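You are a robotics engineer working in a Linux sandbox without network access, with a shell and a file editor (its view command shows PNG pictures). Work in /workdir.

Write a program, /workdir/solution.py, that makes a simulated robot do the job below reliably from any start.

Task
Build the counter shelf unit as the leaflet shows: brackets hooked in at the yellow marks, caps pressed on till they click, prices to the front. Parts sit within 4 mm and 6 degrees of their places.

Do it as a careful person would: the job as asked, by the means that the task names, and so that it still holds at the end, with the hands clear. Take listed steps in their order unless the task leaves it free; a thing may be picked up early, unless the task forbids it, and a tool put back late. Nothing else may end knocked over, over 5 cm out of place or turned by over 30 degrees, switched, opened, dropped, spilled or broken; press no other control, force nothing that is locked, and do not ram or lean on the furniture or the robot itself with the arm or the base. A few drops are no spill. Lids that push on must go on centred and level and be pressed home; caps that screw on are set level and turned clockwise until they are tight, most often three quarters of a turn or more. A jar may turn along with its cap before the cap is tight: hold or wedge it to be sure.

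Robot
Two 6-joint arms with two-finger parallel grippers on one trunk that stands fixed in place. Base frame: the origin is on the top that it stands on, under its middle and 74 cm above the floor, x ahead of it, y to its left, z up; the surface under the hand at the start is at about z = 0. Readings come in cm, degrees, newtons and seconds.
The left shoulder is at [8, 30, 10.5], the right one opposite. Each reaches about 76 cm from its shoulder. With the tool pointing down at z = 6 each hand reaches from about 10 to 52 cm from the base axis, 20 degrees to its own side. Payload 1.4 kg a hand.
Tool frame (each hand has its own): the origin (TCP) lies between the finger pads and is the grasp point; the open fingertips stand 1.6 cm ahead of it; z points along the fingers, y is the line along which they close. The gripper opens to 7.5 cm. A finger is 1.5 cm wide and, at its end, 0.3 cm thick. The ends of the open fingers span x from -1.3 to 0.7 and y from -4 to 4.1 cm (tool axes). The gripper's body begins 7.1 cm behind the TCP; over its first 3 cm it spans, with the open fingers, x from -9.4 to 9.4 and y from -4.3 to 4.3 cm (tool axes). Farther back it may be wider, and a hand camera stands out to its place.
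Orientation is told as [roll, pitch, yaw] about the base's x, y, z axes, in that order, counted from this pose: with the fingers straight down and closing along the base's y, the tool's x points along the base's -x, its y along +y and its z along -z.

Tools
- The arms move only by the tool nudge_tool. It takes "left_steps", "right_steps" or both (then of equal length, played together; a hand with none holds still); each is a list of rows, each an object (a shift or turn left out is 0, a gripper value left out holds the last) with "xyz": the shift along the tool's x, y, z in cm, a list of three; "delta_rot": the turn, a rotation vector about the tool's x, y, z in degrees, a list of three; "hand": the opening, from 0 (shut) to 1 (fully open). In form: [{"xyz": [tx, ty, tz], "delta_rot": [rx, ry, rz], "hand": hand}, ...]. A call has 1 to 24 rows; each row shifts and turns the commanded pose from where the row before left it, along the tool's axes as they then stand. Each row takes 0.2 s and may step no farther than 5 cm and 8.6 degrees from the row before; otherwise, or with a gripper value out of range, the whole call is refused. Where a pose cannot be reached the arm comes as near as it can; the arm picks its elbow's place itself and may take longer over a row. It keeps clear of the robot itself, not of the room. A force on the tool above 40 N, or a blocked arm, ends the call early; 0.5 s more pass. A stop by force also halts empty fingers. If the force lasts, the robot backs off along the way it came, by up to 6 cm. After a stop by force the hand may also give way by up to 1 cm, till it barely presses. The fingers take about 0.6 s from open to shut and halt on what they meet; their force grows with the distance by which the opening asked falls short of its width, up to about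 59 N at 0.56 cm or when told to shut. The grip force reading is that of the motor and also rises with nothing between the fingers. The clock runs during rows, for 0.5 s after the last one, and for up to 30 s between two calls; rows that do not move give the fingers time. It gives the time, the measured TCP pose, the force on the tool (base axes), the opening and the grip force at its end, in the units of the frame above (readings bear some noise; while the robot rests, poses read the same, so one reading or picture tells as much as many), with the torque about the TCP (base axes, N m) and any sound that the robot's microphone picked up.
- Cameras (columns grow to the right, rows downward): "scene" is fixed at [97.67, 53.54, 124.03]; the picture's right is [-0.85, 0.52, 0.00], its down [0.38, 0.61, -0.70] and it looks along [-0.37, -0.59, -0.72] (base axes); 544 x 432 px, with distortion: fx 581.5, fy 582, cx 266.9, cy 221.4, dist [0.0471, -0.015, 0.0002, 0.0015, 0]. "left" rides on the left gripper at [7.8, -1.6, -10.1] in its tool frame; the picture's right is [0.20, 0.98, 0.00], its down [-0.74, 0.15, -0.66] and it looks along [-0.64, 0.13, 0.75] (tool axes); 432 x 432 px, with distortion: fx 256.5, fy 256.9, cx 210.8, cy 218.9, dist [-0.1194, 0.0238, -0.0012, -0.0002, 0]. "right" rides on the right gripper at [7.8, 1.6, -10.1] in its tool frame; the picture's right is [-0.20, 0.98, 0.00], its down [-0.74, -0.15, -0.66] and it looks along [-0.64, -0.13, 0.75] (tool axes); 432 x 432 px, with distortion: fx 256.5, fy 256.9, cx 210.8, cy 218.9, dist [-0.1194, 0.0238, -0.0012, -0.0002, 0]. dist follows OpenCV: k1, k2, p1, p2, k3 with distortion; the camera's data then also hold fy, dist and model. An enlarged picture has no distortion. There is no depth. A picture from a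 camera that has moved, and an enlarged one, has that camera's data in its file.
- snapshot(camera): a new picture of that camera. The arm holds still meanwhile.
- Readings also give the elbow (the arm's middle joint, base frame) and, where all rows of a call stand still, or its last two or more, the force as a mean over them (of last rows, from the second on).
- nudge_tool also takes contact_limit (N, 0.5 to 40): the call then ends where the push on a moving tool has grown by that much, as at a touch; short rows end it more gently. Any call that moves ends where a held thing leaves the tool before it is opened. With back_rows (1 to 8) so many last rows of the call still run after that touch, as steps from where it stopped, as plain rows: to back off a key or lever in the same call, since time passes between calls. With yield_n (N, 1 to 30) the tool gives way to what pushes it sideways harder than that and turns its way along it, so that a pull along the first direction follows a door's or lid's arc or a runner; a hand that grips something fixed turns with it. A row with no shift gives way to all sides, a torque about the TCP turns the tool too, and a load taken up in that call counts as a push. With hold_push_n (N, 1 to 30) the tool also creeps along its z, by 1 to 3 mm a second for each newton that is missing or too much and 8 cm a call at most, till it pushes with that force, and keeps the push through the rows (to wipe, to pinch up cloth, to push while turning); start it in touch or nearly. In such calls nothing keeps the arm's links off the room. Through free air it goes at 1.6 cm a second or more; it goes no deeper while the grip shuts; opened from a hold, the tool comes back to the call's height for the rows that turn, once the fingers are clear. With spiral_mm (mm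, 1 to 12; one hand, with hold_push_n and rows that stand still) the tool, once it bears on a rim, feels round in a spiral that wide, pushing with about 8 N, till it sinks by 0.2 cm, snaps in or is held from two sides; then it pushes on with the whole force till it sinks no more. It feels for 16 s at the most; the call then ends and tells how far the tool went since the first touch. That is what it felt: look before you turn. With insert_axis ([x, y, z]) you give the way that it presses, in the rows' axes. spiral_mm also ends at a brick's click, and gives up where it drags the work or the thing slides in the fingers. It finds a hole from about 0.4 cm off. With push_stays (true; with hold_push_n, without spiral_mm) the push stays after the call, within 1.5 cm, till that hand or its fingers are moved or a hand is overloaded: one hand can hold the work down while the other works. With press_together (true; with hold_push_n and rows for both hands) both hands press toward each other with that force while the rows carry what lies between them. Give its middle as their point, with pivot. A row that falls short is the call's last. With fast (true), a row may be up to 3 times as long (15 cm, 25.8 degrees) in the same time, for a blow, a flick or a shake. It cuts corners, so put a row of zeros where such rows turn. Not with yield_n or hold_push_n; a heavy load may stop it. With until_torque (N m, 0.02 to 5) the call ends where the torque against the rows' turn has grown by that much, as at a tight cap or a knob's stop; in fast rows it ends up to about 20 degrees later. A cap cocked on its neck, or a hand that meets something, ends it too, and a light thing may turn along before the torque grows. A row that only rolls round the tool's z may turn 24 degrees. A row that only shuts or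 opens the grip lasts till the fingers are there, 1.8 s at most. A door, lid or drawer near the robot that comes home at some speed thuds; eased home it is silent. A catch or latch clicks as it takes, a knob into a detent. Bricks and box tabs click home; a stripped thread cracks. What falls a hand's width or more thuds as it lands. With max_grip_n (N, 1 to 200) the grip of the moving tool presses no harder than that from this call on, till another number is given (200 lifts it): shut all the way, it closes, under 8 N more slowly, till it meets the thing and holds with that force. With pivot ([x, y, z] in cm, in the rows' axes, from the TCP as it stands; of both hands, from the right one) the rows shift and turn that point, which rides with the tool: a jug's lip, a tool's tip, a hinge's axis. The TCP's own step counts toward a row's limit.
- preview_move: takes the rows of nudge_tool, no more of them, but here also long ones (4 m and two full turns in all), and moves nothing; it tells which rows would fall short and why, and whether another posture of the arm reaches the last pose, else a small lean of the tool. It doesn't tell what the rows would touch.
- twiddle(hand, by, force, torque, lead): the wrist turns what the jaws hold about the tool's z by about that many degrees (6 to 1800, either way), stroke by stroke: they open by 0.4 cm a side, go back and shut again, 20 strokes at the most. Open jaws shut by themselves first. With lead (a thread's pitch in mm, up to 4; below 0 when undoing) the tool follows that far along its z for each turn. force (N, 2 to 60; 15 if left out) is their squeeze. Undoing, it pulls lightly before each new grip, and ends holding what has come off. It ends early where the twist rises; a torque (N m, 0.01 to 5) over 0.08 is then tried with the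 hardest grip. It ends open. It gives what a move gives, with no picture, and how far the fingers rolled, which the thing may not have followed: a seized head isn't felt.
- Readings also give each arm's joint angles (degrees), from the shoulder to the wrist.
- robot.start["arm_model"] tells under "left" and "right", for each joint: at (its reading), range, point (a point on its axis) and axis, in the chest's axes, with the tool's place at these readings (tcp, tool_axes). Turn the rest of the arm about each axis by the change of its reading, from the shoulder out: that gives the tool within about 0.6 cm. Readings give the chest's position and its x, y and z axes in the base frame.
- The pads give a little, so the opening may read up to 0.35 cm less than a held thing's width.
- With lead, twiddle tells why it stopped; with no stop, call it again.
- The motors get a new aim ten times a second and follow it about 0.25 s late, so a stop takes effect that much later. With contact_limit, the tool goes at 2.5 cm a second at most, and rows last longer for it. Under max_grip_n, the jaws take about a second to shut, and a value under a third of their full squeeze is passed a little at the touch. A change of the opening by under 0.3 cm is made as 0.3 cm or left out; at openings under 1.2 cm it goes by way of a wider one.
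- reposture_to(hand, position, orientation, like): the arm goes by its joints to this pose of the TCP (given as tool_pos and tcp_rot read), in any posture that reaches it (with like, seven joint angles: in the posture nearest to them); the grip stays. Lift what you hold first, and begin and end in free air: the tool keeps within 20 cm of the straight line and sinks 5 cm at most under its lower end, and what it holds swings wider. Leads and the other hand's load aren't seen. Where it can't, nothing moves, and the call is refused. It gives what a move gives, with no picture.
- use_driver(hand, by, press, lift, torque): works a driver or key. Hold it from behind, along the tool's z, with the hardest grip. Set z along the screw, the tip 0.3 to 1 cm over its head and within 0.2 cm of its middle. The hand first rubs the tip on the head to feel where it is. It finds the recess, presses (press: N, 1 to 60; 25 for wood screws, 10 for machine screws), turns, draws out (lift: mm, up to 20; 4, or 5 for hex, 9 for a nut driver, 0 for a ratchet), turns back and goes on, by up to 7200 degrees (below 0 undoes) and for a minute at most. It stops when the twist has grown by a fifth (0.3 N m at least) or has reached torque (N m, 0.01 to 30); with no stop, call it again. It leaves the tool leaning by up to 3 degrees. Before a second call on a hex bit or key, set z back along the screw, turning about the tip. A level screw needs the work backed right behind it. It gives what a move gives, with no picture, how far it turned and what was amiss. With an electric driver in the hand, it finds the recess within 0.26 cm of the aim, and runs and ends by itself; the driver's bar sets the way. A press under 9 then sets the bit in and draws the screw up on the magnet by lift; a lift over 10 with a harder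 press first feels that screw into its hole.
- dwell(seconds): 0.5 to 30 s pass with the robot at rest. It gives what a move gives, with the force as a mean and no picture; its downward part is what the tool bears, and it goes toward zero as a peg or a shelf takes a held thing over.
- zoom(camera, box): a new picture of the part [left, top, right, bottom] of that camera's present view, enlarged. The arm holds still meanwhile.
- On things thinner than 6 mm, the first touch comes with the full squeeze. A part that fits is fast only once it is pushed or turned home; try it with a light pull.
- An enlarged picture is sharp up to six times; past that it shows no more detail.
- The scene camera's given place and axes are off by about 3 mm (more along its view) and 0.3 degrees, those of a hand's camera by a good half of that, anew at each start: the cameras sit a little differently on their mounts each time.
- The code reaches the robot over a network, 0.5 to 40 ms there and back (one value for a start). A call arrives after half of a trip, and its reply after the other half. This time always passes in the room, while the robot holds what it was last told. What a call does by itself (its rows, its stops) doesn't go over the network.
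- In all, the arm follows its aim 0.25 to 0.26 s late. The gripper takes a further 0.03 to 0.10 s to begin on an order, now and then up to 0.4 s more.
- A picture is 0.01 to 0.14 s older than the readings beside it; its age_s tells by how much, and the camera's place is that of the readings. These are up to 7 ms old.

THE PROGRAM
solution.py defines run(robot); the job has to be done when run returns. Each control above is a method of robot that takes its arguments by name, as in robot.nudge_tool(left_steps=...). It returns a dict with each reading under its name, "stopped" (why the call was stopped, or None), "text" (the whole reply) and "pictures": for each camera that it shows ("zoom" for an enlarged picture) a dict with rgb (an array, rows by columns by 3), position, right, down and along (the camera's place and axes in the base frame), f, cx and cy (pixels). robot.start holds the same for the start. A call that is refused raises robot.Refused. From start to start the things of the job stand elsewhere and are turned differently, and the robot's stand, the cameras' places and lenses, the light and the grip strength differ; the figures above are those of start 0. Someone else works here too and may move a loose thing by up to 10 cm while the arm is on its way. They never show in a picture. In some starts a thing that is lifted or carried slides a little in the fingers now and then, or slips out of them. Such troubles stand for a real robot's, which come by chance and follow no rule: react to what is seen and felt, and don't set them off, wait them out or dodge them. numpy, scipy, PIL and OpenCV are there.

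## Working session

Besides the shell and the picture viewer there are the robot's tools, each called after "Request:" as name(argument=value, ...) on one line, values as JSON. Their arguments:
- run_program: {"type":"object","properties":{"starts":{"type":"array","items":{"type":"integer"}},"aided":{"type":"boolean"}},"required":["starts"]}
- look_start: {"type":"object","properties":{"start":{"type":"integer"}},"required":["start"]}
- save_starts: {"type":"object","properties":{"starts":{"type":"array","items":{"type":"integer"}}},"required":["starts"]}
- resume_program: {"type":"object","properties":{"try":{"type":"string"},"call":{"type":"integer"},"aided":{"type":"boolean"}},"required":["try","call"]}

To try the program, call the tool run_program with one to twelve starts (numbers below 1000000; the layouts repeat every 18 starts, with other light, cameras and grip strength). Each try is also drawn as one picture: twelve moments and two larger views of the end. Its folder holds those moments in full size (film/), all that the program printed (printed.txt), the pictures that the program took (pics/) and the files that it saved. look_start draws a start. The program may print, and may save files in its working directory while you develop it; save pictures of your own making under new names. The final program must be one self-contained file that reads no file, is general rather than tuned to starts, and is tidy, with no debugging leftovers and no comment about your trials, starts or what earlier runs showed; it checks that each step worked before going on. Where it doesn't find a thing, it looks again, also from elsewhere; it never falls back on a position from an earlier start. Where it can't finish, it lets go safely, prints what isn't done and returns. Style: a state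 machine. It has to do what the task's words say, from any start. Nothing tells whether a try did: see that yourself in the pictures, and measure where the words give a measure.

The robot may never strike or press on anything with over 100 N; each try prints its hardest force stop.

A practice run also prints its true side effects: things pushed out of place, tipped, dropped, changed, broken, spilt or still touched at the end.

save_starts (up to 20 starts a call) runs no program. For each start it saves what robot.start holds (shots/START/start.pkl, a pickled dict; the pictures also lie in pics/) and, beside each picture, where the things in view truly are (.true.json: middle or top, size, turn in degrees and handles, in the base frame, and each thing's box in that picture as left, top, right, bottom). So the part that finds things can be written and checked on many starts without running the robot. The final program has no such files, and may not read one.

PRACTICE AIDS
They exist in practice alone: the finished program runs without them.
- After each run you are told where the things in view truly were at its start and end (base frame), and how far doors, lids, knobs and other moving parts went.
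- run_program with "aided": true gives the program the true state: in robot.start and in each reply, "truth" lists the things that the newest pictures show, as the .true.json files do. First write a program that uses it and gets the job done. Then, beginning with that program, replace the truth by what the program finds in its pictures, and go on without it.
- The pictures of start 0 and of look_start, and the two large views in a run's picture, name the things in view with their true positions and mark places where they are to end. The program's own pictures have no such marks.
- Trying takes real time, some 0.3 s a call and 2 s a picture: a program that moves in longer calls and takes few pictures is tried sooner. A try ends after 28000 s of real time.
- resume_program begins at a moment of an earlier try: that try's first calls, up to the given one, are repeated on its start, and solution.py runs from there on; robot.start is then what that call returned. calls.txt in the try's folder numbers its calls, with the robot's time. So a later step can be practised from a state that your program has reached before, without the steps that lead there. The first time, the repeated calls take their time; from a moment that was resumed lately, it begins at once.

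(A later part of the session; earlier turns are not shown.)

```bash
cd /workdir; cat src/00_head.py src/10_arm.py src/20_shape.py src/25_parts.py
```

```text
"""Builds the counter shelf unit: uprights, back panels, caps, then brackets, shelf and price rail twice."""
import collections
import contextlib
import copy
import itertools

import cv2
import numpy as np
from scipy.ndimage import grey_erosion
from scipy.spatial import ConvexHull
from scipy.spatial.distance import cdist
from scipy.spatial.transform import Rotation

RNG = np.random.default_rng(1)


# ---------------------------------------------------------------- geometry (cm, degrees, 4 x 4 poses)

def at(x=0.0, y=0.0, z=0.0):
    T = np.eye(4)
    T[:3, 3] = x, y, z
    return T


def turn(axis, degrees):
    """Turn about axis 0, 1 or 2; an array of angles gives an array of poses."""
    a = np.radians(degrees)
    i, j = (axis + 1) % 3, (axis + 2) % 3
    T = np.zeros(np.shape(a) + (4, 4))
    T[..., 3, 3] = T[..., axis, axis] = 1
    T[..., i, i] = T[..., j, j] = np.cos(a)
    T[..., j, i], T[..., i, j] = np.sin(a), -np.sin(a)
    return T


def screw(step):
    """The pose of a six-vector: rotation vector, then shift."""
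    T = at(*step[3:])
    T[:3, :3] = cv2.Rodrigues(np.radians(np.array(step[:3], float)))[0]
    return T


def unscrew(T):
    return np.r_[Rotation.from_matrix(T[:3, :3]).as_rotvec(degrees=True), T[:3, 3]]


def inv(T):
    return np.linalg.inv(T)


def carry(T, points):
    """Points given in the pose T, seen from outside."""
    return np.asarray(points, float) @ T[:3, :3].T + T[:3, 3]


def norm(v):
    return np.sqrt(np.sum(np.square(v), axis=-1))


def unit(v):
    return v / np.maximum(norm(v), 1e-9)[..., None]


def yaw_of(T):
    return np.degrees(np.arctan2(T[1, 0], T[0, 0]))


def flat(T, z=0.0):
    return at(T[0, 3], T[1, 3], z) @ turn(2, yaw_of(T))


def between(A, B, share):
    return A @ screw(share * unscrew(inv(A) @ B))


def random_turns(count):
    poses = np.tile(np.eye(4), (count, 1, 1))
    poses[:, :3, :3] = Rotation.from_quat(RNG.normal(size=(count, 4))).as_matrix()
    return poses


def axes_pose(position, x, y, z):
    u, _, v = np.linalg.svd(np.array([x, y, z], float).T)
    T = at(*position)
    T[:3, :3] = u @ v
    return T


DOWN = turn(1, 180)
UP = np.array([0, 0, 1.0])


# ---------------------------------------------------------------- the arms

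SIDE = {'right': -1, 'left': 1}
OTHER = {'right': 'left', 'left': 'right'}
AXES = (2, 1, 1, 1, 0, 2)
LINKS = (at(), at(2), at(z=26.4), at(-6, 0, 24.5), at(z=7.4), at())
TCP = at(4.4, 0, 16.63)
LOW = np.array([-148, -88, 22, -88, -88, -118.0])
HIGH = np.array([148, 118, 175, 88, 88, 118.0])
MASSES = ((1, 1.3, (0, 0, 13)), (2, 0.95, (-5, 0, 12)), (3, 0.46, (-5, 0, 6)), (4, 0.37, (0, 0, 0)), (5, 0.7, (0, 0, 7)))
HAND_CAMERA = {hand: axes_pose((7.77, -1.61 * s, -10.1), (0.2029 * s, 0.9792, 0), (-0.7385, 0.153 * s, -0.6567),
                               (-0.643, 0.1332 * s, 0.7542)) for hand, s in SIDE.items()}


class Arm:
    """An arm's chain of links, from the pose of its foot and the angles at which its joints read zero."""

    def __init__(self, foot, zeros=0.0):
        self.foot, self.zeros = foot, zeros

    def links(self, q):
        """Poses of the six links and of the tool, for one posture or an array of them."""
        poses, T, angles = [], self.foot, q + self.zeros
        for i in range(6):
            T = T @ LINKS[i] @ turn(AXES[i], angles[..., i])
            poses.append(T)
        return poses + [T @ TCP]

    def tool(self, q):
        return self.links(q)[6]

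    def posture(self, T):
        """Joint angles for tool poses. What is too far away gets an elbow angle beyond its limit."""
        T = inv(self.foot) @ T @ inv(TCP)
        swing = np.arctan2(T[..., 1, 3], T[..., 0, 3])
        R = turn(2, -np.degrees(swing)) @ T
        pitch = (np.arctan2(R[..., 0, 2], R[..., 2, 2]) + np.pi / 4) % (2 * np.pi) - np.pi / 4
        out, up = R[..., 0, 3] - 2 - 7.4 * np.sin(pitch), R[..., 2, 3] - 7.4 * np.cos(pitch)
        upper, fore = 26.4, np.hypot(6, 24.5)
        bend = np.arccos(np.clip((out ** 2 + up ** 2 - upper ** 2 - fore ** 2) / (2 * upper * fore), -1, 1))
        shoulder = np.arctan2(out, up) - np.arctan2(fore * np.sin(bend), upper + fore * np.cos(bend))
        elbow = bend + np.arctan2(6, 24.5)
        wrist = pitch - shoulder - elbow, np.arcsin(np.clip(-R[..., 1, 2], -1, 1)), np.arctan2(R[..., 1, 0], R[..., 1, 1])
        return np.degrees(np.stack([swing, shoulder, elbow, *wrist], -1)) - self.zeros


RECKONED = {hand: Arm(at(6, 30 * side, 10.5)) for hand, side in SIDE.items()}  # the arms as the robot takes them to be


def joint_margin(q):
    """Degrees left to the nearest joint limit; a wrist close to the first joint's axis counts as one."""
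    a, b, c = np.moveaxis(np.radians(np.cumsum(q[..., 1:4], -1)), -1, 0)
    out = 2 + 26.4 * np.sin(a) + 24.5 * np.sin(b) - 6 * np.cos(b) + 7.4 * np.sin(c)
    return np.minimum(np.minimum(q - LOW, HIGH - q).min(-1), 3 * (out - 2.5))


def joint_twists(poses):
    """How the tool moves for a degree of each joint: turn (radians) and shift about the origin, 6 x 6."""
    axes = np.array([poses[i][:3, AXES[i]] for i in range(6)])
    points = np.array([poses[i][:3, 3] for i in range(6)])
    return np.radians(np.c_[axes, np.cross(points, axes)].T)


def weight_torques(poses):
    """Torque of the arm's own weight about each joint, N m."""
    torques = np.zeros(6)
    for link, mass, centre in MASSES:
        x = carry(poses[link], centre)
        for i in range(link + 1):
            lever, axis = x - poses[i][:3, 3], poses[i][:3, AXES[i]]
            torques[i] += 0.0981 * mass * (lever[0] * axis[1] - lever[1] * axis[0])
    return torques


def beads(a, b, radius, count):
    return np.c_[np.linspace(a, b, count), np.full(count, radius)]


FINGER = np.r_[[(0.3, 0.15, 1.3, 0.35), (-0.25, 0.15, 1.3, 0.35), (0.3, 0.3, 0.5, 0.42), (-0.75, 0.3, 0.5, 0.42)],
               beads((0.2, 0.45, -0.5), (-1.4, 0.45, -0.5), 0.55, 3), beads((0, 0.7, -1.8), (-2.2, 0.7, -1.8), 0.75, 3),
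               beads((-0.2, 1.1, -3.6), (-3.7, 1.1, -3.6), 1.05, 3), beads((-0.4, 1.5, -5.6), (-8.4, 1.5, -6.3), 1.25, 5)]


def arm_balls(hand, opening):
    """Balls (centre, radius) that fill each link, and the gripper at this opening; the fingers' come last."""
    side = -SIDE[hand]
    gripper = [beads((-1, 0.3 * side, -11.7), (6.3, 1.3 * side, -11.2), 0.8, 7), [(8.4, 1.7 * side, -10.9, 1.55), (-8.6, 0, -9.6, 1.6)]]
    gripper += [beads((x, -3.4, -7.6), (x, 3.4, -7.6), 1.35, 4) for x in (-8.4, -5.7, -3, -0.4)]
    gripper += [(FINGER + (0, opening / 2, 0, 0)) * (1, s, 1, 1) for s in (-1, 1)]
    return {1: np.r_[[(0, 0, 0, 4.6)], beads((0, 0, 5), (0, 0, 21), 3.2, 7), beads((0, -1, 26.4), (0, 1, 26.4), 3.8, 2)],
            2: np.r_[beads((-3.5, 0, 0.5), (-6.5, 0, 1.5), 3.7, 2), beads((-6, 0, 5), (-6, 0, 20), 3.0, 7),
                     beads((-6, -1, 24.5), (-6, 1, 24.5), 3.4, 2)],
            3: np.r_[[(0, 0, 2.5, 3.3), (-3.5, 0, 3.5, 2.5)], beads((-4.5, 0, 7.4), (-7.2, 0, 7.4), 3.3, 2)],
            4: beads((0, 0, -0.5), (0, 0, 6), 3.1, 4),
            6: np.concatenate(gripper)}


def hand_balls(hand, opening):
    """Balls that fill the wrist and the gripper, in the tool's axes."""
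    return np.r_[beads((-4.4, 0, -10), (-4.4, 0, -17), 3.1, 4), arm_balls(hand, opening)[6]]


def place_balls(balls, poses):
    """Centres and radii of the balls of all links, for one posture or an array of them."""
    centres = [b[:, :3] @ np.swapaxes(poses[k][..., :3, :3], -1, -2) + poses[k][..., None, :3, 3] for k, b in balls.items()]
    return np.concatenate(centres, -2), np.concatenate([b[:, 3] for b in balls.values()])


# ---------------------------------------------------------------- shapes of things

def box(x, y, z):
    return np.array(list(itertools.product(x, y, z)), float)


def prism(outline, axis, span):
    """A convex outline drawn out along an axis."""
    return np.concatenate([np.insert(np.array(outline, float), axis, v, axis=1) for v in span])


def ring(radius, z, count=24):
    a = np.arange(count) * 2 * np.pi / count
    return np.c_[radius * np.cos(a), radius * np.sin(a), np.full(count, z)]


class Shape:
    """A union of convex solids, with points along its outer edges and round its painted marks."""
    STEP = 0.1

    def __init__(self, solids, marks=(), blocks=None):
        self.corners = np.concatenate(solids)
        self.low, self.high = self.corners.min(0), self.corners.max(0)
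        self.middle = (self.low + self.high) / 2
        self.bounds = box(*zip(self.low, self.high))
        self.blocks = [(s.min(0), s.max(0)) for s in blocks or solids]
        self.extent = box(*zip(np.min(self.blocks, (0, 1)), np.max(self.blocks, (0, 1))))
        self.planes = [np.unique(ConvexHull(s).equations.round(5), axis=0) for s in solids]
        edges = [edge for s, planes in zip(solids, self.planes) for edge in self.edges_of(s, planes)]
        edges += [(a, b, face, face) for outline, face in marks for a, b in zip(outline, np.roll(outline, 1, 0))]
        rows = []
        for number, (a, b, first, second) in enumerate(edges):
            count = max(int(norm(b - a) / self.STEP), 1)
            k = np.arange(count)
            rows.append(np.c_[a + np.outer((k + 0.5) / count, b - a), np.tile(np.r_[unit(b - a), first, second, number], (count, 1)),
                              k - count // 2, (np.minimum(k, count - 1 - k) + 0.5) * norm(b - a) / count])
        rows = np.concatenate(rows)
        points, first, second = rows[:, :3], rows[:, 6:9], rows[:, 9:12]
        blunt = (first * second).sum(1)[:, None]
        buried = np.zeros(len(rows), bool)
        for face, other in ((first, second), (second, first)):
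            buried |= self.contains(points + 0.03 * unit(other - blunt * face) - 0.002 * face)
        rows = rows[~buried | (blunt[:, 0] > 0.9999)]
        self.points, self.tangents, self.faces = rows[:, :3], rows[:, 3:6], rows[:, 6:12].reshape(-1, 2, 3)
        self.edge, self.rank, self.inset = rows[:, 12].astype(int), rows[:, 13].astype(int), rows[:, 14]
        blunt = (self.faces[:, 0] * self.faces[:, 1]).sum(1)
        self.rounded = (blunt > 0.85) & (blunt < 0.9999)
        self.outward = unit(self.faces.sum(1))

    @staticmethod
    def edges_of(corners, planes):
        on = np.abs(corners @ planes[:, :3].T + planes[:, 3]) < 1e-3
        for i, j in zip(*np.nonzero(np.triu(on.astype(int) @ on.T, 1) == 2)):
            yield (corners[i], corners[j], *planes[on[i] & on[j], :3])

    def contains(self, points):
        return np.any([(points @ p[:, :3].T + p[:, 3]).max(1) < 1e-4 for p in self.planes], axis=0)

    def distance(self, points):
        """How far points lie outside the shape's blocks."""
        outs = [np.maximum(low - points, points - high) for low, high in self.blocks]
        return np.min([norm(out.clip(0)) + out.max(-1).clip(None, 0) for out in outs], axis=0)

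    def hides(self, eye, points):
        """Which of the points this shape hides from the eye (all in the shape's own axes)."""
        rays = points - eye + 1e-9
        a, b = (self.low - eye) / rays, (self.high - eye) / rays
        near = np.flatnonzero(np.minimum(a, b).max(1).clip(0) < np.maximum(a, b).min(1).clip(None, 1))
        hidden = np.zeros(len(points), bool)
        for planes in self.planes:
            if not len(near):
                break
            slope = rays[near] @ planes[:, :3].T + 1e-12
            t = -(planes[:, :3] @ eye + planes[:, 3]) / slope
            hit = np.where(slope < 0, t, 0).max(1) < np.where(slope > 0, t, 1).min(1)
            hidden[near[hit]] = True
            near = near[~hit]
        return hidden

    def facing(self, eye):
        """Edge points on the eye's side; of rounded surfaces, only those on the outline."""
        front = np.einsum('nkc,nc->nk', self.faces, eye - self.points) > 0
        return np.where(self.rounded, front[:, 0] != front[:, 1], front.any(1))


def mirrored(outline):
    return [(s * a, b) for s in (-1, 1) for a, b in outline]


def base_shape():
    y, z, socket = (-13.46, 13.46), (0, 5.06), (-7.68, -4.72)
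    ridge = [box((-8.48, socket[0]), y, z), box((socket[1], -4), y, z), box(socket, y, (0, 4.8))]
    ridge += [box(socket, span, z) for span in ((y[0], -12.59), (-9.41, 9.41), (12.59, y[1]))]
    plate = box((-4, 8.48), y, (0, 2.53))
    return Shape([plate] + ridge, blocks=[plate, box((-8.5, -4), y, z)])


def upright_shape():
    y, z = (-1.4, 1.4), (0, 26)
    spigot = np.r_[ring(0.445, 26), ring(0.445, 26.75), ring(0.3, 26.9)]
    marks = [(np.array([(1.3, s * a, h + b) for a, b in ((0.47, 0), (1.12, 0), (1.12, 1.88), (0.47, 1.88))]), np.eye(3)[0])
             for s in (-1, 1) for h in (6.56, 9.56, 18.56, 21.56)]
    return Shape([box((-0.56, 1.3), y, z), box((-1.3, -0.96), y, z), box((-0.96, -0.56), (-0.7, 0.7), z), spigot], marks,
                 [box((-1.3, 1.3), y, z), spigot])


def bracket_shape():
    y = (-0.15, 0.15)
    solids = [prism([(0, 0), (9, 0), (9, -1.54), (1.9, -5.2), (0, -5.2)], 1, y),
              box((9, 11.06), y, (-1.54, 0)), box((10.58, 11.06), y, (0, 0.6))]
    for z in (0, -3):
        head = [(-0.39, 0), (-0.88, 0), (-1.03, -0.15), (-1.03, -1.17), (-0.85, -1.36), (-0.53, -1.36), (-0.39, -1.05)]
        solids += [box((-0.39, 0), y, (z - 0.66, z)), prism(np.add(head, (0, z)), 1, y)]
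    return Shape(solids, blocks=[box((-1, 4), y, (-5.2, 0)), box((4, 7), y, (-3.8, 0)), box((7, 11), y, (-2, 0)), solids[2]])


def shelf_shape():
    plate = box((-5.1, 5.1), (-12.4, 12.4), (0, 0.24))
    lip = prism([(4.85, 0.24), (5.1, 0.24), (5.1, 2.3), (5.0, 2.45), (4.95, 2.45), (4.85, 2.3)], 1, (-12.15, 12.15))
    sides = [box((-5.1, 5.1), (s * 12.15, s * 12.4), (0.24, 2.44)) for s in (-1, 1)]
    ribs = [prism(mirrored([(10.67, 0), (10.67, -0.3), (10.2, -0.8)]), 0, (-4.57, -2.97)), box((3.02, 4.2), (-8.6, 8.6), (-0.8, 0))]
    return Shape([plate, lip, *sides, *ribs])


def tray_shape():
    solids = [box((-1.6, 11.56), (-13.24, 13.75), (0, 0.49)), box((9.57, 11.37), (-13.04, 2.95), (0.49, 4.2)),
              box((-0.8, 3.9), (-13.04, 2.95), (0.49, 1.1))]
    cheeks = [box((9.57, 11.37), 1.16 - 4.2 * k + s * np.array((0.24, 0.6)), (4.2, 5)) for k in range(4) for s in (-1, 1)]
    return Shape(solids + cheeks, blocks=solids)


# Each part has its front towards x. The rack holds uprights, panels and rails, the tray brackets, the board shelves.
SHAPES = {
    'base': base_shape(),
    'upright': upright_shape(),
    'panel': Shape([prism(mirrored([(9.9, 0), (10.2, 0.3), (10.2, 6.7), (9.9, 7)]), 0, (-0.15, 0.15))]),
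    'cap': Shape([np.r_[ring(1.47, 0), ring(1.47, 1.43)]]),
    'bracket': bracket_shape(),
    'shelf': shelf_shape(),
    'rail': Shape([box((-0.46, 0.46), (-11.79, 11.79), (-2.6, 0))]),
    'rack': Shape([box((-12.5, 12.5), (-10.53, 5.66), (0, 2)), box((-12.5, 12.5), (5.66, 10.68), (0, 4))]),
    'tray': tray_shape(),
    'board': Shape([box((-12.2, 12.2), (-12.95, 12.95), (0, 0.65))]),
    'leaflet': Shape([prism([(0, 0), (-16, 26), (-16.5, 25.7), (-0.7, 0)], 1, (-21.5, 21.5))],
                     blocks=[box((-20, -k), (-22, 22), (0, 1.65 * k + 1.65)) for k in range(16)]),
    'pole': Shape([box((-30, x), (-y, y), (0, z)) for x, y, z in ((5.5, 5.5, 5), (3.5, 4, 12), (1, 3, 18), (-1, 3, 90))]),
    'mount': Shape([box((-3.8, 3.8), (-10, 10), (0, 0.5))], blocks=[box((-3.8, 3.8), (-11, 11), (0, 6.5))]),
    'clutter': Shape([box((-15, 15), (0, 30), (0, 11))]),
    'wall': Shape([box((-25, -19), (-150, 150), (0, 100)), box((-19, 13), (-150, 150), (74, 100))]),
}
WEIGHTS = {'upright': 2.0, 'panel': 0.5, 'cap': 0.1, 'bracket': 0.4, 'shelf': 1.0, 'rail': 0.3}  # newtons
HOMES = {'upright 1': ('rack', at(2, 8.28, 0.4)), 'upright 2': ('rack', at(-8, 8.28, 0.4)),
         **{f'panel {k + 1}': ('rack', at(0, -2.24 - 3.3 * k, 0.4) @ turn(2, 90)) for k in range(3)},
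         **{f'rail {k + 1}': ('rack', at(0, 1.08 + 3.2 * k, 2.98) @ turn(2, 90)) for k in range(2)},
         **{f'bracket {k + 1}': ('tray', at(0, 1.16 - 4.2 * k, 5.8)) for k in range(4)},
         **{f'shelf {k + 1}': ('board', at(6.2 - 12.4 * k, 0, 1.45)) for k in range(2)}}


def kind_of(name):
    return name.split()[0]


def shape_of(name):
    return SHAPES[kind_of(name)]
```

```bash
cd /workdir; cat src/85_job.py
```

```text
# ---------------------------------------------------------------- the job

SLACK = 1.0  # between the shut fingers and what they are about to shove
RACK_SHOVES = Grasps('rack', 0, pinches([(-13.5, 1.5, 1.7)], (-20, 0, 20), range(15, 61, 5))).poses
BASE_SHOVES = Grasps('base', 0, pinches([(8.8 + SLACK, 0, 1.7)], (90, 270), range(-30, 31, 10))).poses
PRESSES = {'upright': (4, 8), 'panel': (2,), 'cap': (10, 18, 23, 28, 33), 'bracket': (3, 6), 'shelf': (2,), 'rail': (4, 8)}  # newtons
GUIDED = ('upright', 'panel')  # once entered, these slide home by their own weight
CAMERAS = ('left', 'right', 'scene')
MOST_VISITS = 9  # to one state for one part


class Job(Hands):
    """The state machine: each state does one step and gives the next state."""

    def __init__(self, robot):
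        super().__init__(robot)
        self.todo, self.faults, self.visits = list(STEPS), [], collections.Counter()
        self.stage = 'survey'  # the state to go on from after trouble
        self.way_back = []  # tool poses that lead a part out of its seat
        self.spots = []  # where on its bearer a part that was let go may be
        self.sightings = {hand: [REST[hand]] for hand in SIDE}  # the postures from which the arms have been measured
        self.rack_home = self.origin = self.outlook = self.meeting = None
        for name, T in (('pole', at()), ('wall', at()), *(('mount ' + hand, flat(RECKONED[hand].foot)) for hand in SIDE)):
            self.world.put(name, T, np.zeros(6))

    def attempt(self, state):
        self.visits[state.__name__] += 1
        if self.visits[state.__name__] > MOST_VISITS:
            return self.give_up
        try:
            return state()
        except Trouble as trouble:
            print(f'{state.__name__}: {trouble}')
            return self.recover

    def survey(self):
        """Raise the arms, pointing at the scene's camera so that they hide least, and find the kit."""
        world = self.world
        for hand in SIDE:
            raised = np.r_[np.clip(RECKONED[hand].posture(world.pose('scene camera'))[0], -60, 60), REST[hand][1:]]
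            self.anchor(hand, world.joints[hand] + (0, -6, 0, 0, 0, 0))
            self.drive(hand, [np.r_[world.joints[hand][0], raised[1:]], raised])
        self.find_kit()
        for names in (self.kit(), ['rack'], ['base'], ['tray'], ['board']):
            self.align(self.zoom('scene', corners_of(world, names)))
        self.doubt_all(1)
        return self.calibrate

    def calibrate(self):
        """Learn each arm's errors by looking at the kit from different postures."""
        world, self.stage = self.world, 'calibrate'
        for hand, seen in self.sightings.items():
            self.rest(OTHER[hand])
            for name in ('rack', 'base', 'rack', 'tray' if hand == 'right' else 'rack') * 3:
                if len(seen) < 6:
                    options = postures_to_see(world, hand, corners_of(world, ['rack', name, name]).mean(0), (28, 50))
                    q = options[RNG.choice(cdist(options, seen).min(1).argsort()[len(options) // 2:])]
                    self.travel(hand, q)
                    if self.align(self.snapshot(hand)):
                        seen.append(q)
                    else:
                        self.take_stock()
        self.rest(hand)
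        self.take_stock()
        self.rack_home = world.pose('rack')
        return self.clear_way

    def clear_way(self):
        """Shove the rack forward, if the base cannot pass it."""
        world, self.stage = self.world, 'clear_way'
        shift, _ = way_to_site(world)
        if shift > 0:
            way = [world.pose('rack') @ at(x) for x in np.linspace(0, shift + 1.5, shift // 2 + 2)]
            hand, shove, _ = self.slider('rack', way, RACK_SHOVES, 0)
            self.reach(hand, 'rack', shove, 0)
            self.slide(hand, 'rack', way[1:])
            self.let_go(hand)
            self.rest(hand)
            self.look('rack', ['scene'])
            return self.clear_way
        return self.move_base

    def move_base(self):
        """Drag the base by its ridge to where both arms reach it."""
        world = self.world
        if norm(corners_of(world, ['base']) - carry(SITE, SHAPES['base'].bounds)).max() < 2:
            return self.back_up
        way = [world.pose('base')] + way_to_site(world)[1]
        hand, grasp, count = self.slider('base', way, GRASPS['base'].poses)
        self.reach(hand, 'base', grasp)
        self.take_hold(hand, 'base', grasp)
        self.slide(hand, 'base', way[1:count])
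        self.let_go(hand)
        self.look('base', [hand, 'scene'])
        return self.move_base

    def back_up(self):
        """Shove the base back with both hands, till the rack will have room near its old place."""
        world, self.stage = self.world, 'back_up'
        site = at(np.clip(carry(self.rack_home, SHAPES['rack'].bounds)[:, 0].min() - SHAPES['base'].high[0] + 2.5, 14.3, 19))
        if (corners_of(world, ['base']) - carry(site, SHAPES['base'].bounds))[:, 0].max() < 0.7 or self.visits['back_up'] > 3:
            return self.pick
        ways, drags = {}, dict.fromkeys(SIDE, 8.0)
        for hand in SIDE:
            poses = at(y=11.5 * SIDE[hand]) @ BASE_SHOVES
            room = Space(world, hand, 0, ['base'], alone=True).room(np.array([world.pose('base'), at(-4) @ site]) @ poses[:, None])
            shove = poses[np.argmax(room - SIDE[hand] * poses[:, 1, 2])]
            self.reach(hand, 'base', shove, 0)
            ways[hand] = at((site @ shove - world.pose(hand))[0, 3] - SLACK - 0.25 * (1 + self.visits['back_up'])) @ world.pose(hand)
        for hand in list(SIDE) * 14:
            left_over = (world.pose(hand) - ways[hand])[0, 3]
            if left_over > 0.2:
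                goal = at(max(left_over - 1.2, 0)) @ ways[hand]
                self.glide(hand, goal, push=force_at((goal @ PAD)[:3, 3], (-drags[hand], 0, 0)))
                drags[hand] = np.clip(drags[hand] + 2 * (world.pose(hand) - goal)[0, 3], 7, 16)
        world.put('base', at(y=world.pose('base')[1, 3]) @ site, spread(0, 2, 0.5, 0))
        for hand in SIDE:
            self.let_go(hand)
        self.look('base', [hand, 'scene'])
        return self.back_up

    def pick(self):
        """Take up whichever of the like parts is easiest to bring to the next place."""
        world, name = self.world, self.todo[0]
        self.take_stock()
        self.stage, self.outlook, options = 'pick', Outlook(world, name, 50 * min(self.visits['pick'], 4)), []
        for other, hand in itertools.product(self.todo, SIDE):
            if kind_of(other) == kind_of(name):
                costs = cramp(room_to_pick(world, hand, other)[0]) + self.outlook.costs[hand]
                options.append((costs.min(), other, hand, costs.argmin()))
        cost, other, hand, k = min(options)
        if np.isinf(cost):
            raise Trouble(f'no hand can take the {name}')
        world.swap(name, other)
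        grasp = self.outlook.grasps.poses[k]
        self.rest(OTHER[hand])
        grasp = room_to_pick(world, hand, name, grasp[None])[1][0] @ grasp
        self.reach(hand, name, grasp)
        self.take_hold(hand, name, grasp)
        self.origin = world.pose(name)
        world.put(name, inv(grasp), np.zeros(6), hand)
        lifted = at(z=LIFT[kind_of(name)]) @ world.pose(hand)
        self.glide(hand, lifted, 0.15, shake=1.0)
        self.settle(hand, lifted, within=0.5)
        if norm((world.pose(hand) - lifted)[:3, 3]) > 0.8:
            raise Trouble(f'the {name} does not come free')
        return self.bring

    def bring(self):
        """See how the part sits in the hand, and whether that hand can fit it."""
        world, name = self.world, self.todo[0]
        hand = world.parent[name]
        self.look(name, [hand, 'scene'])
        hold = inv(world.value[name])[None]
        grasps, costs = self.outlook.passes(hand, hold, 200)
        if cramp(room_to_fit(world, hand, name, hold)[0]) < costs.min():
            return self.offer
        for k in np.argsort(costs[0])[:12]:
            meeting = meeting_pose(world, name, grasps[k]) if np.isfinite(costs[0, k]) else None
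            if meeting is not None:
                self.meeting = meeting, grasps[k]
                return self.hand_over
        self.set_down(hand, name, self.origin)
        return self.pick

    def hand_over(self):
        world, name, (meeting, grasp) = self.world, self.todo[0], self.meeting
        giver, taker = world.parent[name], OTHER[world.parent[name]]
        self.rest(taker)
        self.move_to(giver, meeting @ inv(world.value[name]))
        self.reach(taker, name, grasp)
        self.take_hold(taker, name, grasp)
        world.put(name, inv(grasp), np.zeros(6), taker)
        self.let_go(giver)
        return self.bring

    def offer(self):
        """Hold the part just before its place, with the other hand's camera looking on, and correct by sight."""
        world, name = self.world, self.todo[0]
        hand, mates = world.parent[name], MATES[kind_of(name)]
        self.rest(OTHER[hand])
        twist = room_to_fit(world, hand, name, inv(world.value[name])[None])[1][0]
        world.put(name, world.value[name] @ inv(twist), np.zeros(6), hand)
        start, entered, _ = self.tool_way(name)
        self.move_to(hand, way_out(world, hand, start, 2.5, unit((start - entered)[:3, 3])))
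        self.watch(OTHER[hand], around(carry(way_of(world, name)[0], mates), 0.7), self.tool_way(name))
        for bearer in {'base', *STEPS[name][0]}:
            world.loosen(bearer, spread(0.1, 0.3, 0.06, 0.02))
        for k in range(6):
            self.look(name, CAMERAS, around(carry(way_of(world, name)[0], mates), 4 if k else 7), 0.3 if k else 1)
            if k and norm(self.misses(name, way_of(world, name)[0])).max() < 0.12 + 0.04 * k:
                break
            if room_to_fit(world, hand, name, inv(world.value[name])[None])[0] < -0.15:
                raise Trouble(f'the {name} has shifted in the hand')
            self.settle(hand, self.tool_way(name)[0], carry(world.value[name], mates))
        return self.enter

    def enter(self):
        """Work the part into the mouth of its seat, and see that it is in."""
        world, name = self.world, self.todo[0]
        self.way_back, self.clicked = [self.tool_way(name)[0]], False
        self.advance(name, *way_of(world, name)[:2])
        self.look(name, CAMERAS, around(carry(world.pose(name), MATES[kind_of(name)]), 4), 0.5)
        if norm(self.misses(name, way_of(world, name)[1])).max() > 0.6 and not self.clicked:
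            raise Trouble(f'the {name} does not go in')
        self.way_back.append(self.tool_way(name)[1])
        return self.seat

    def seat(self):
        """Take the part to its seat and press it home, a cap till it clicks."""
        world, name = self.world, self.todo[0]
        hand, T = world.parent[name], self.tool_way(name)[-1]
        if kind_of(name) in GUIDED:
            self.stage = 'release'
        if not name.startswith('cap'):
            self.advance(name, *way_of(world, name)[1:])
        if norm((world.pose(hand) - T)[:3, 3]) < 1.5:
            for force in PRESSES[kind_of(name)]:
                if not self.clicked:
                    self.glide(hand, T, 0.02, shake=1.0, push=force_at((T @ PAD)[:3, 3], -force * UP))
            self.glide(hand, T)
        if not self.clicked and self.stage != 'release':
            self.look(name, CAMERAS)
            if name.startswith('cap') or not sits_right(world, name, 1.5):
                raise Trouble(f'the {name} is not home')
        return self.release

    def release(self):
        world, name = self.world, self.todo[0]
        hand, bearers = world.parent[name], STEPS[name][0]
        parent = bearers[0] if len(bearers) == 1 else 'base'
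        self.stage, self.way_back = 'inspect', []
        self.spots = [inv(world.pose(parent)) @ T for T in (way_of(world, name)[-1], world.pose(name))]
        world.put(name, self.spots[1], np.zeros(6), parent)
        self.let_go(hand)
        return self.inspect

    def inspect(self):
        """See whether the part sits right, now that it is let go."""
        world, name = self.world, self.todo[0]
        for spot in self.spots:
            with contextlib.suppress(Trouble):
                world.put(name, spot, spread(1, 1, 0.1, 0.2), world.parent[name])
                self.look(name, CAMERAS)
                break
        else:
            raise Trouble(f'the {name} is not on its seat')
        if not sits_right(world, name):
            return self.retake
        self.todo.pop(0)
        self.visits.clear()
        self.stage = 'pick' if self.todo else 'return_rack'
        return getattr(self, self.stage)

    def retake(self):
        """Take hold again of a part that is not quite home."""
        world, name = self.world, self.todo[0]
        grasps, way = GRASPS[kind_of(name)], [world.pose(name), way_of(world, name)[-1]]
        rooms = {hand: grasps.room(world, hand, name, way) for hand in SIDE}
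        _, hand, k = min((cost, hand, k) for hand in SIDE for k, cost in enumerate(cramp(rooms[hand][0]) + grasps.flaw))
        grasp = rooms[hand][1][k] @ grasps.poses[k]
        self.rest(OTHER[hand])
        self.reach(hand, name, grasp)
        self.take_hold(hand, name, grasp)
        world.put(name, inv(world.pose(hand)) @ world.pose(name), np.zeros(6), hand)
        self.stage, self.way_back = 'pick', list(self.tool_way(name)[:2])
        return self.seat

    def return_rack(self):
        """Slide the rack back towards its old place, as far as the base lets it."""
        world = self.world
        self.take_stock()
        start = world.pose('rack')
        spots = np.array([self.rack_home @ at(x) for x in np.arange(0, 15, 0.2)])
        goal = spots[np.argmax([ground_gap(world.pose('base'), SHAPES['rack'], T) > 0 for T in spots])]
        if norm((start - self.rack_home)[:3, 3]) < 3 or norm((start - goal)[:3, 3]) < 0.7 or self.visits['return_rack'] > 3:
            return self.finish
        way = [between(start, goal @ at(-0.8), share) for share in np.linspace(0, 1, int(norm((start - goal)[:3, 3]) / 2) + 2)]
        hand, grasp, count = self.slider('rack', way, GRASPS['rack'].poses)
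        self.reach(hand, 'rack', grasp)
        self.take_hold(hand, 'rack', grasp)
        self.slide(hand, 'rack', way[1:count])
        self.let_go(hand)
        self.look('rack', [hand, 'scene'])
        return self.return_rack

    def finish(self):
        self.stage = 'finish'
        for hand in SIDE:
            self.rest(hand)
        if norm((self.world.pose('rack') - self.rack_home)[:3, 3]) > 5:
            self.faults.append('the rack is not back in its place')

    def recover(self):
        """After trouble: get the hands free, see what has changed, and go on from a safe state."""
        world, carrying = self.world, False
        if self.stage == 'release' or self.clicked and self.way_back:
            return self.release
        for hand in SIDE:
            self.relax(hand)
            for name in world.riders(hand):
                if not self.holds(hand, name, inv(world.value[name])):
                    world.put(name, world.pose(name), np.zeros(6))
                    self.way_back = []
            if not world.riders(hand) and Space(world, hand, 0).gap(world.posture(hand)) < 2:
                self.let_go(hand)
            while world.riders(hand) and self.way_back:
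                self.glide(hand, self.way_back.pop(), 0.1, shake=1.0)
            carrying = carrying or world.riders(hand)
        if carrying:
            return self.bring
        if self.stage != 'survey':
            for hand in SIDE:
                self.rest(hand)
            self.take_stock()
        if self.stage == 'pick' and self.lies_loose(self.todo[0]) and not self.find_again(self.todo[0], 4):
            return self.give_up
        return getattr(self, self.stage)

    def give_up(self):
        """Put down what is held and draw the hands clear."""
        for hand in SIDE:
            for name in self.world.riders(hand):
                with contextlib.suppress(Trouble):
                    self.set_down(hand, name, self.origin)
            with contextlib.suppress(Trouble):
                self.let_go(hand)
                self.rest(hand)


def run(robot):
    job = Job(robot)
    state = job.survey
    while state:
        state = job.attempt(state)
    faults = job.faults + [f'the {name} is not fitted' for name in job.todo]
    print('Not done: ' + '; '.join(faults) if faults else 'The shelf unit is built.')
```

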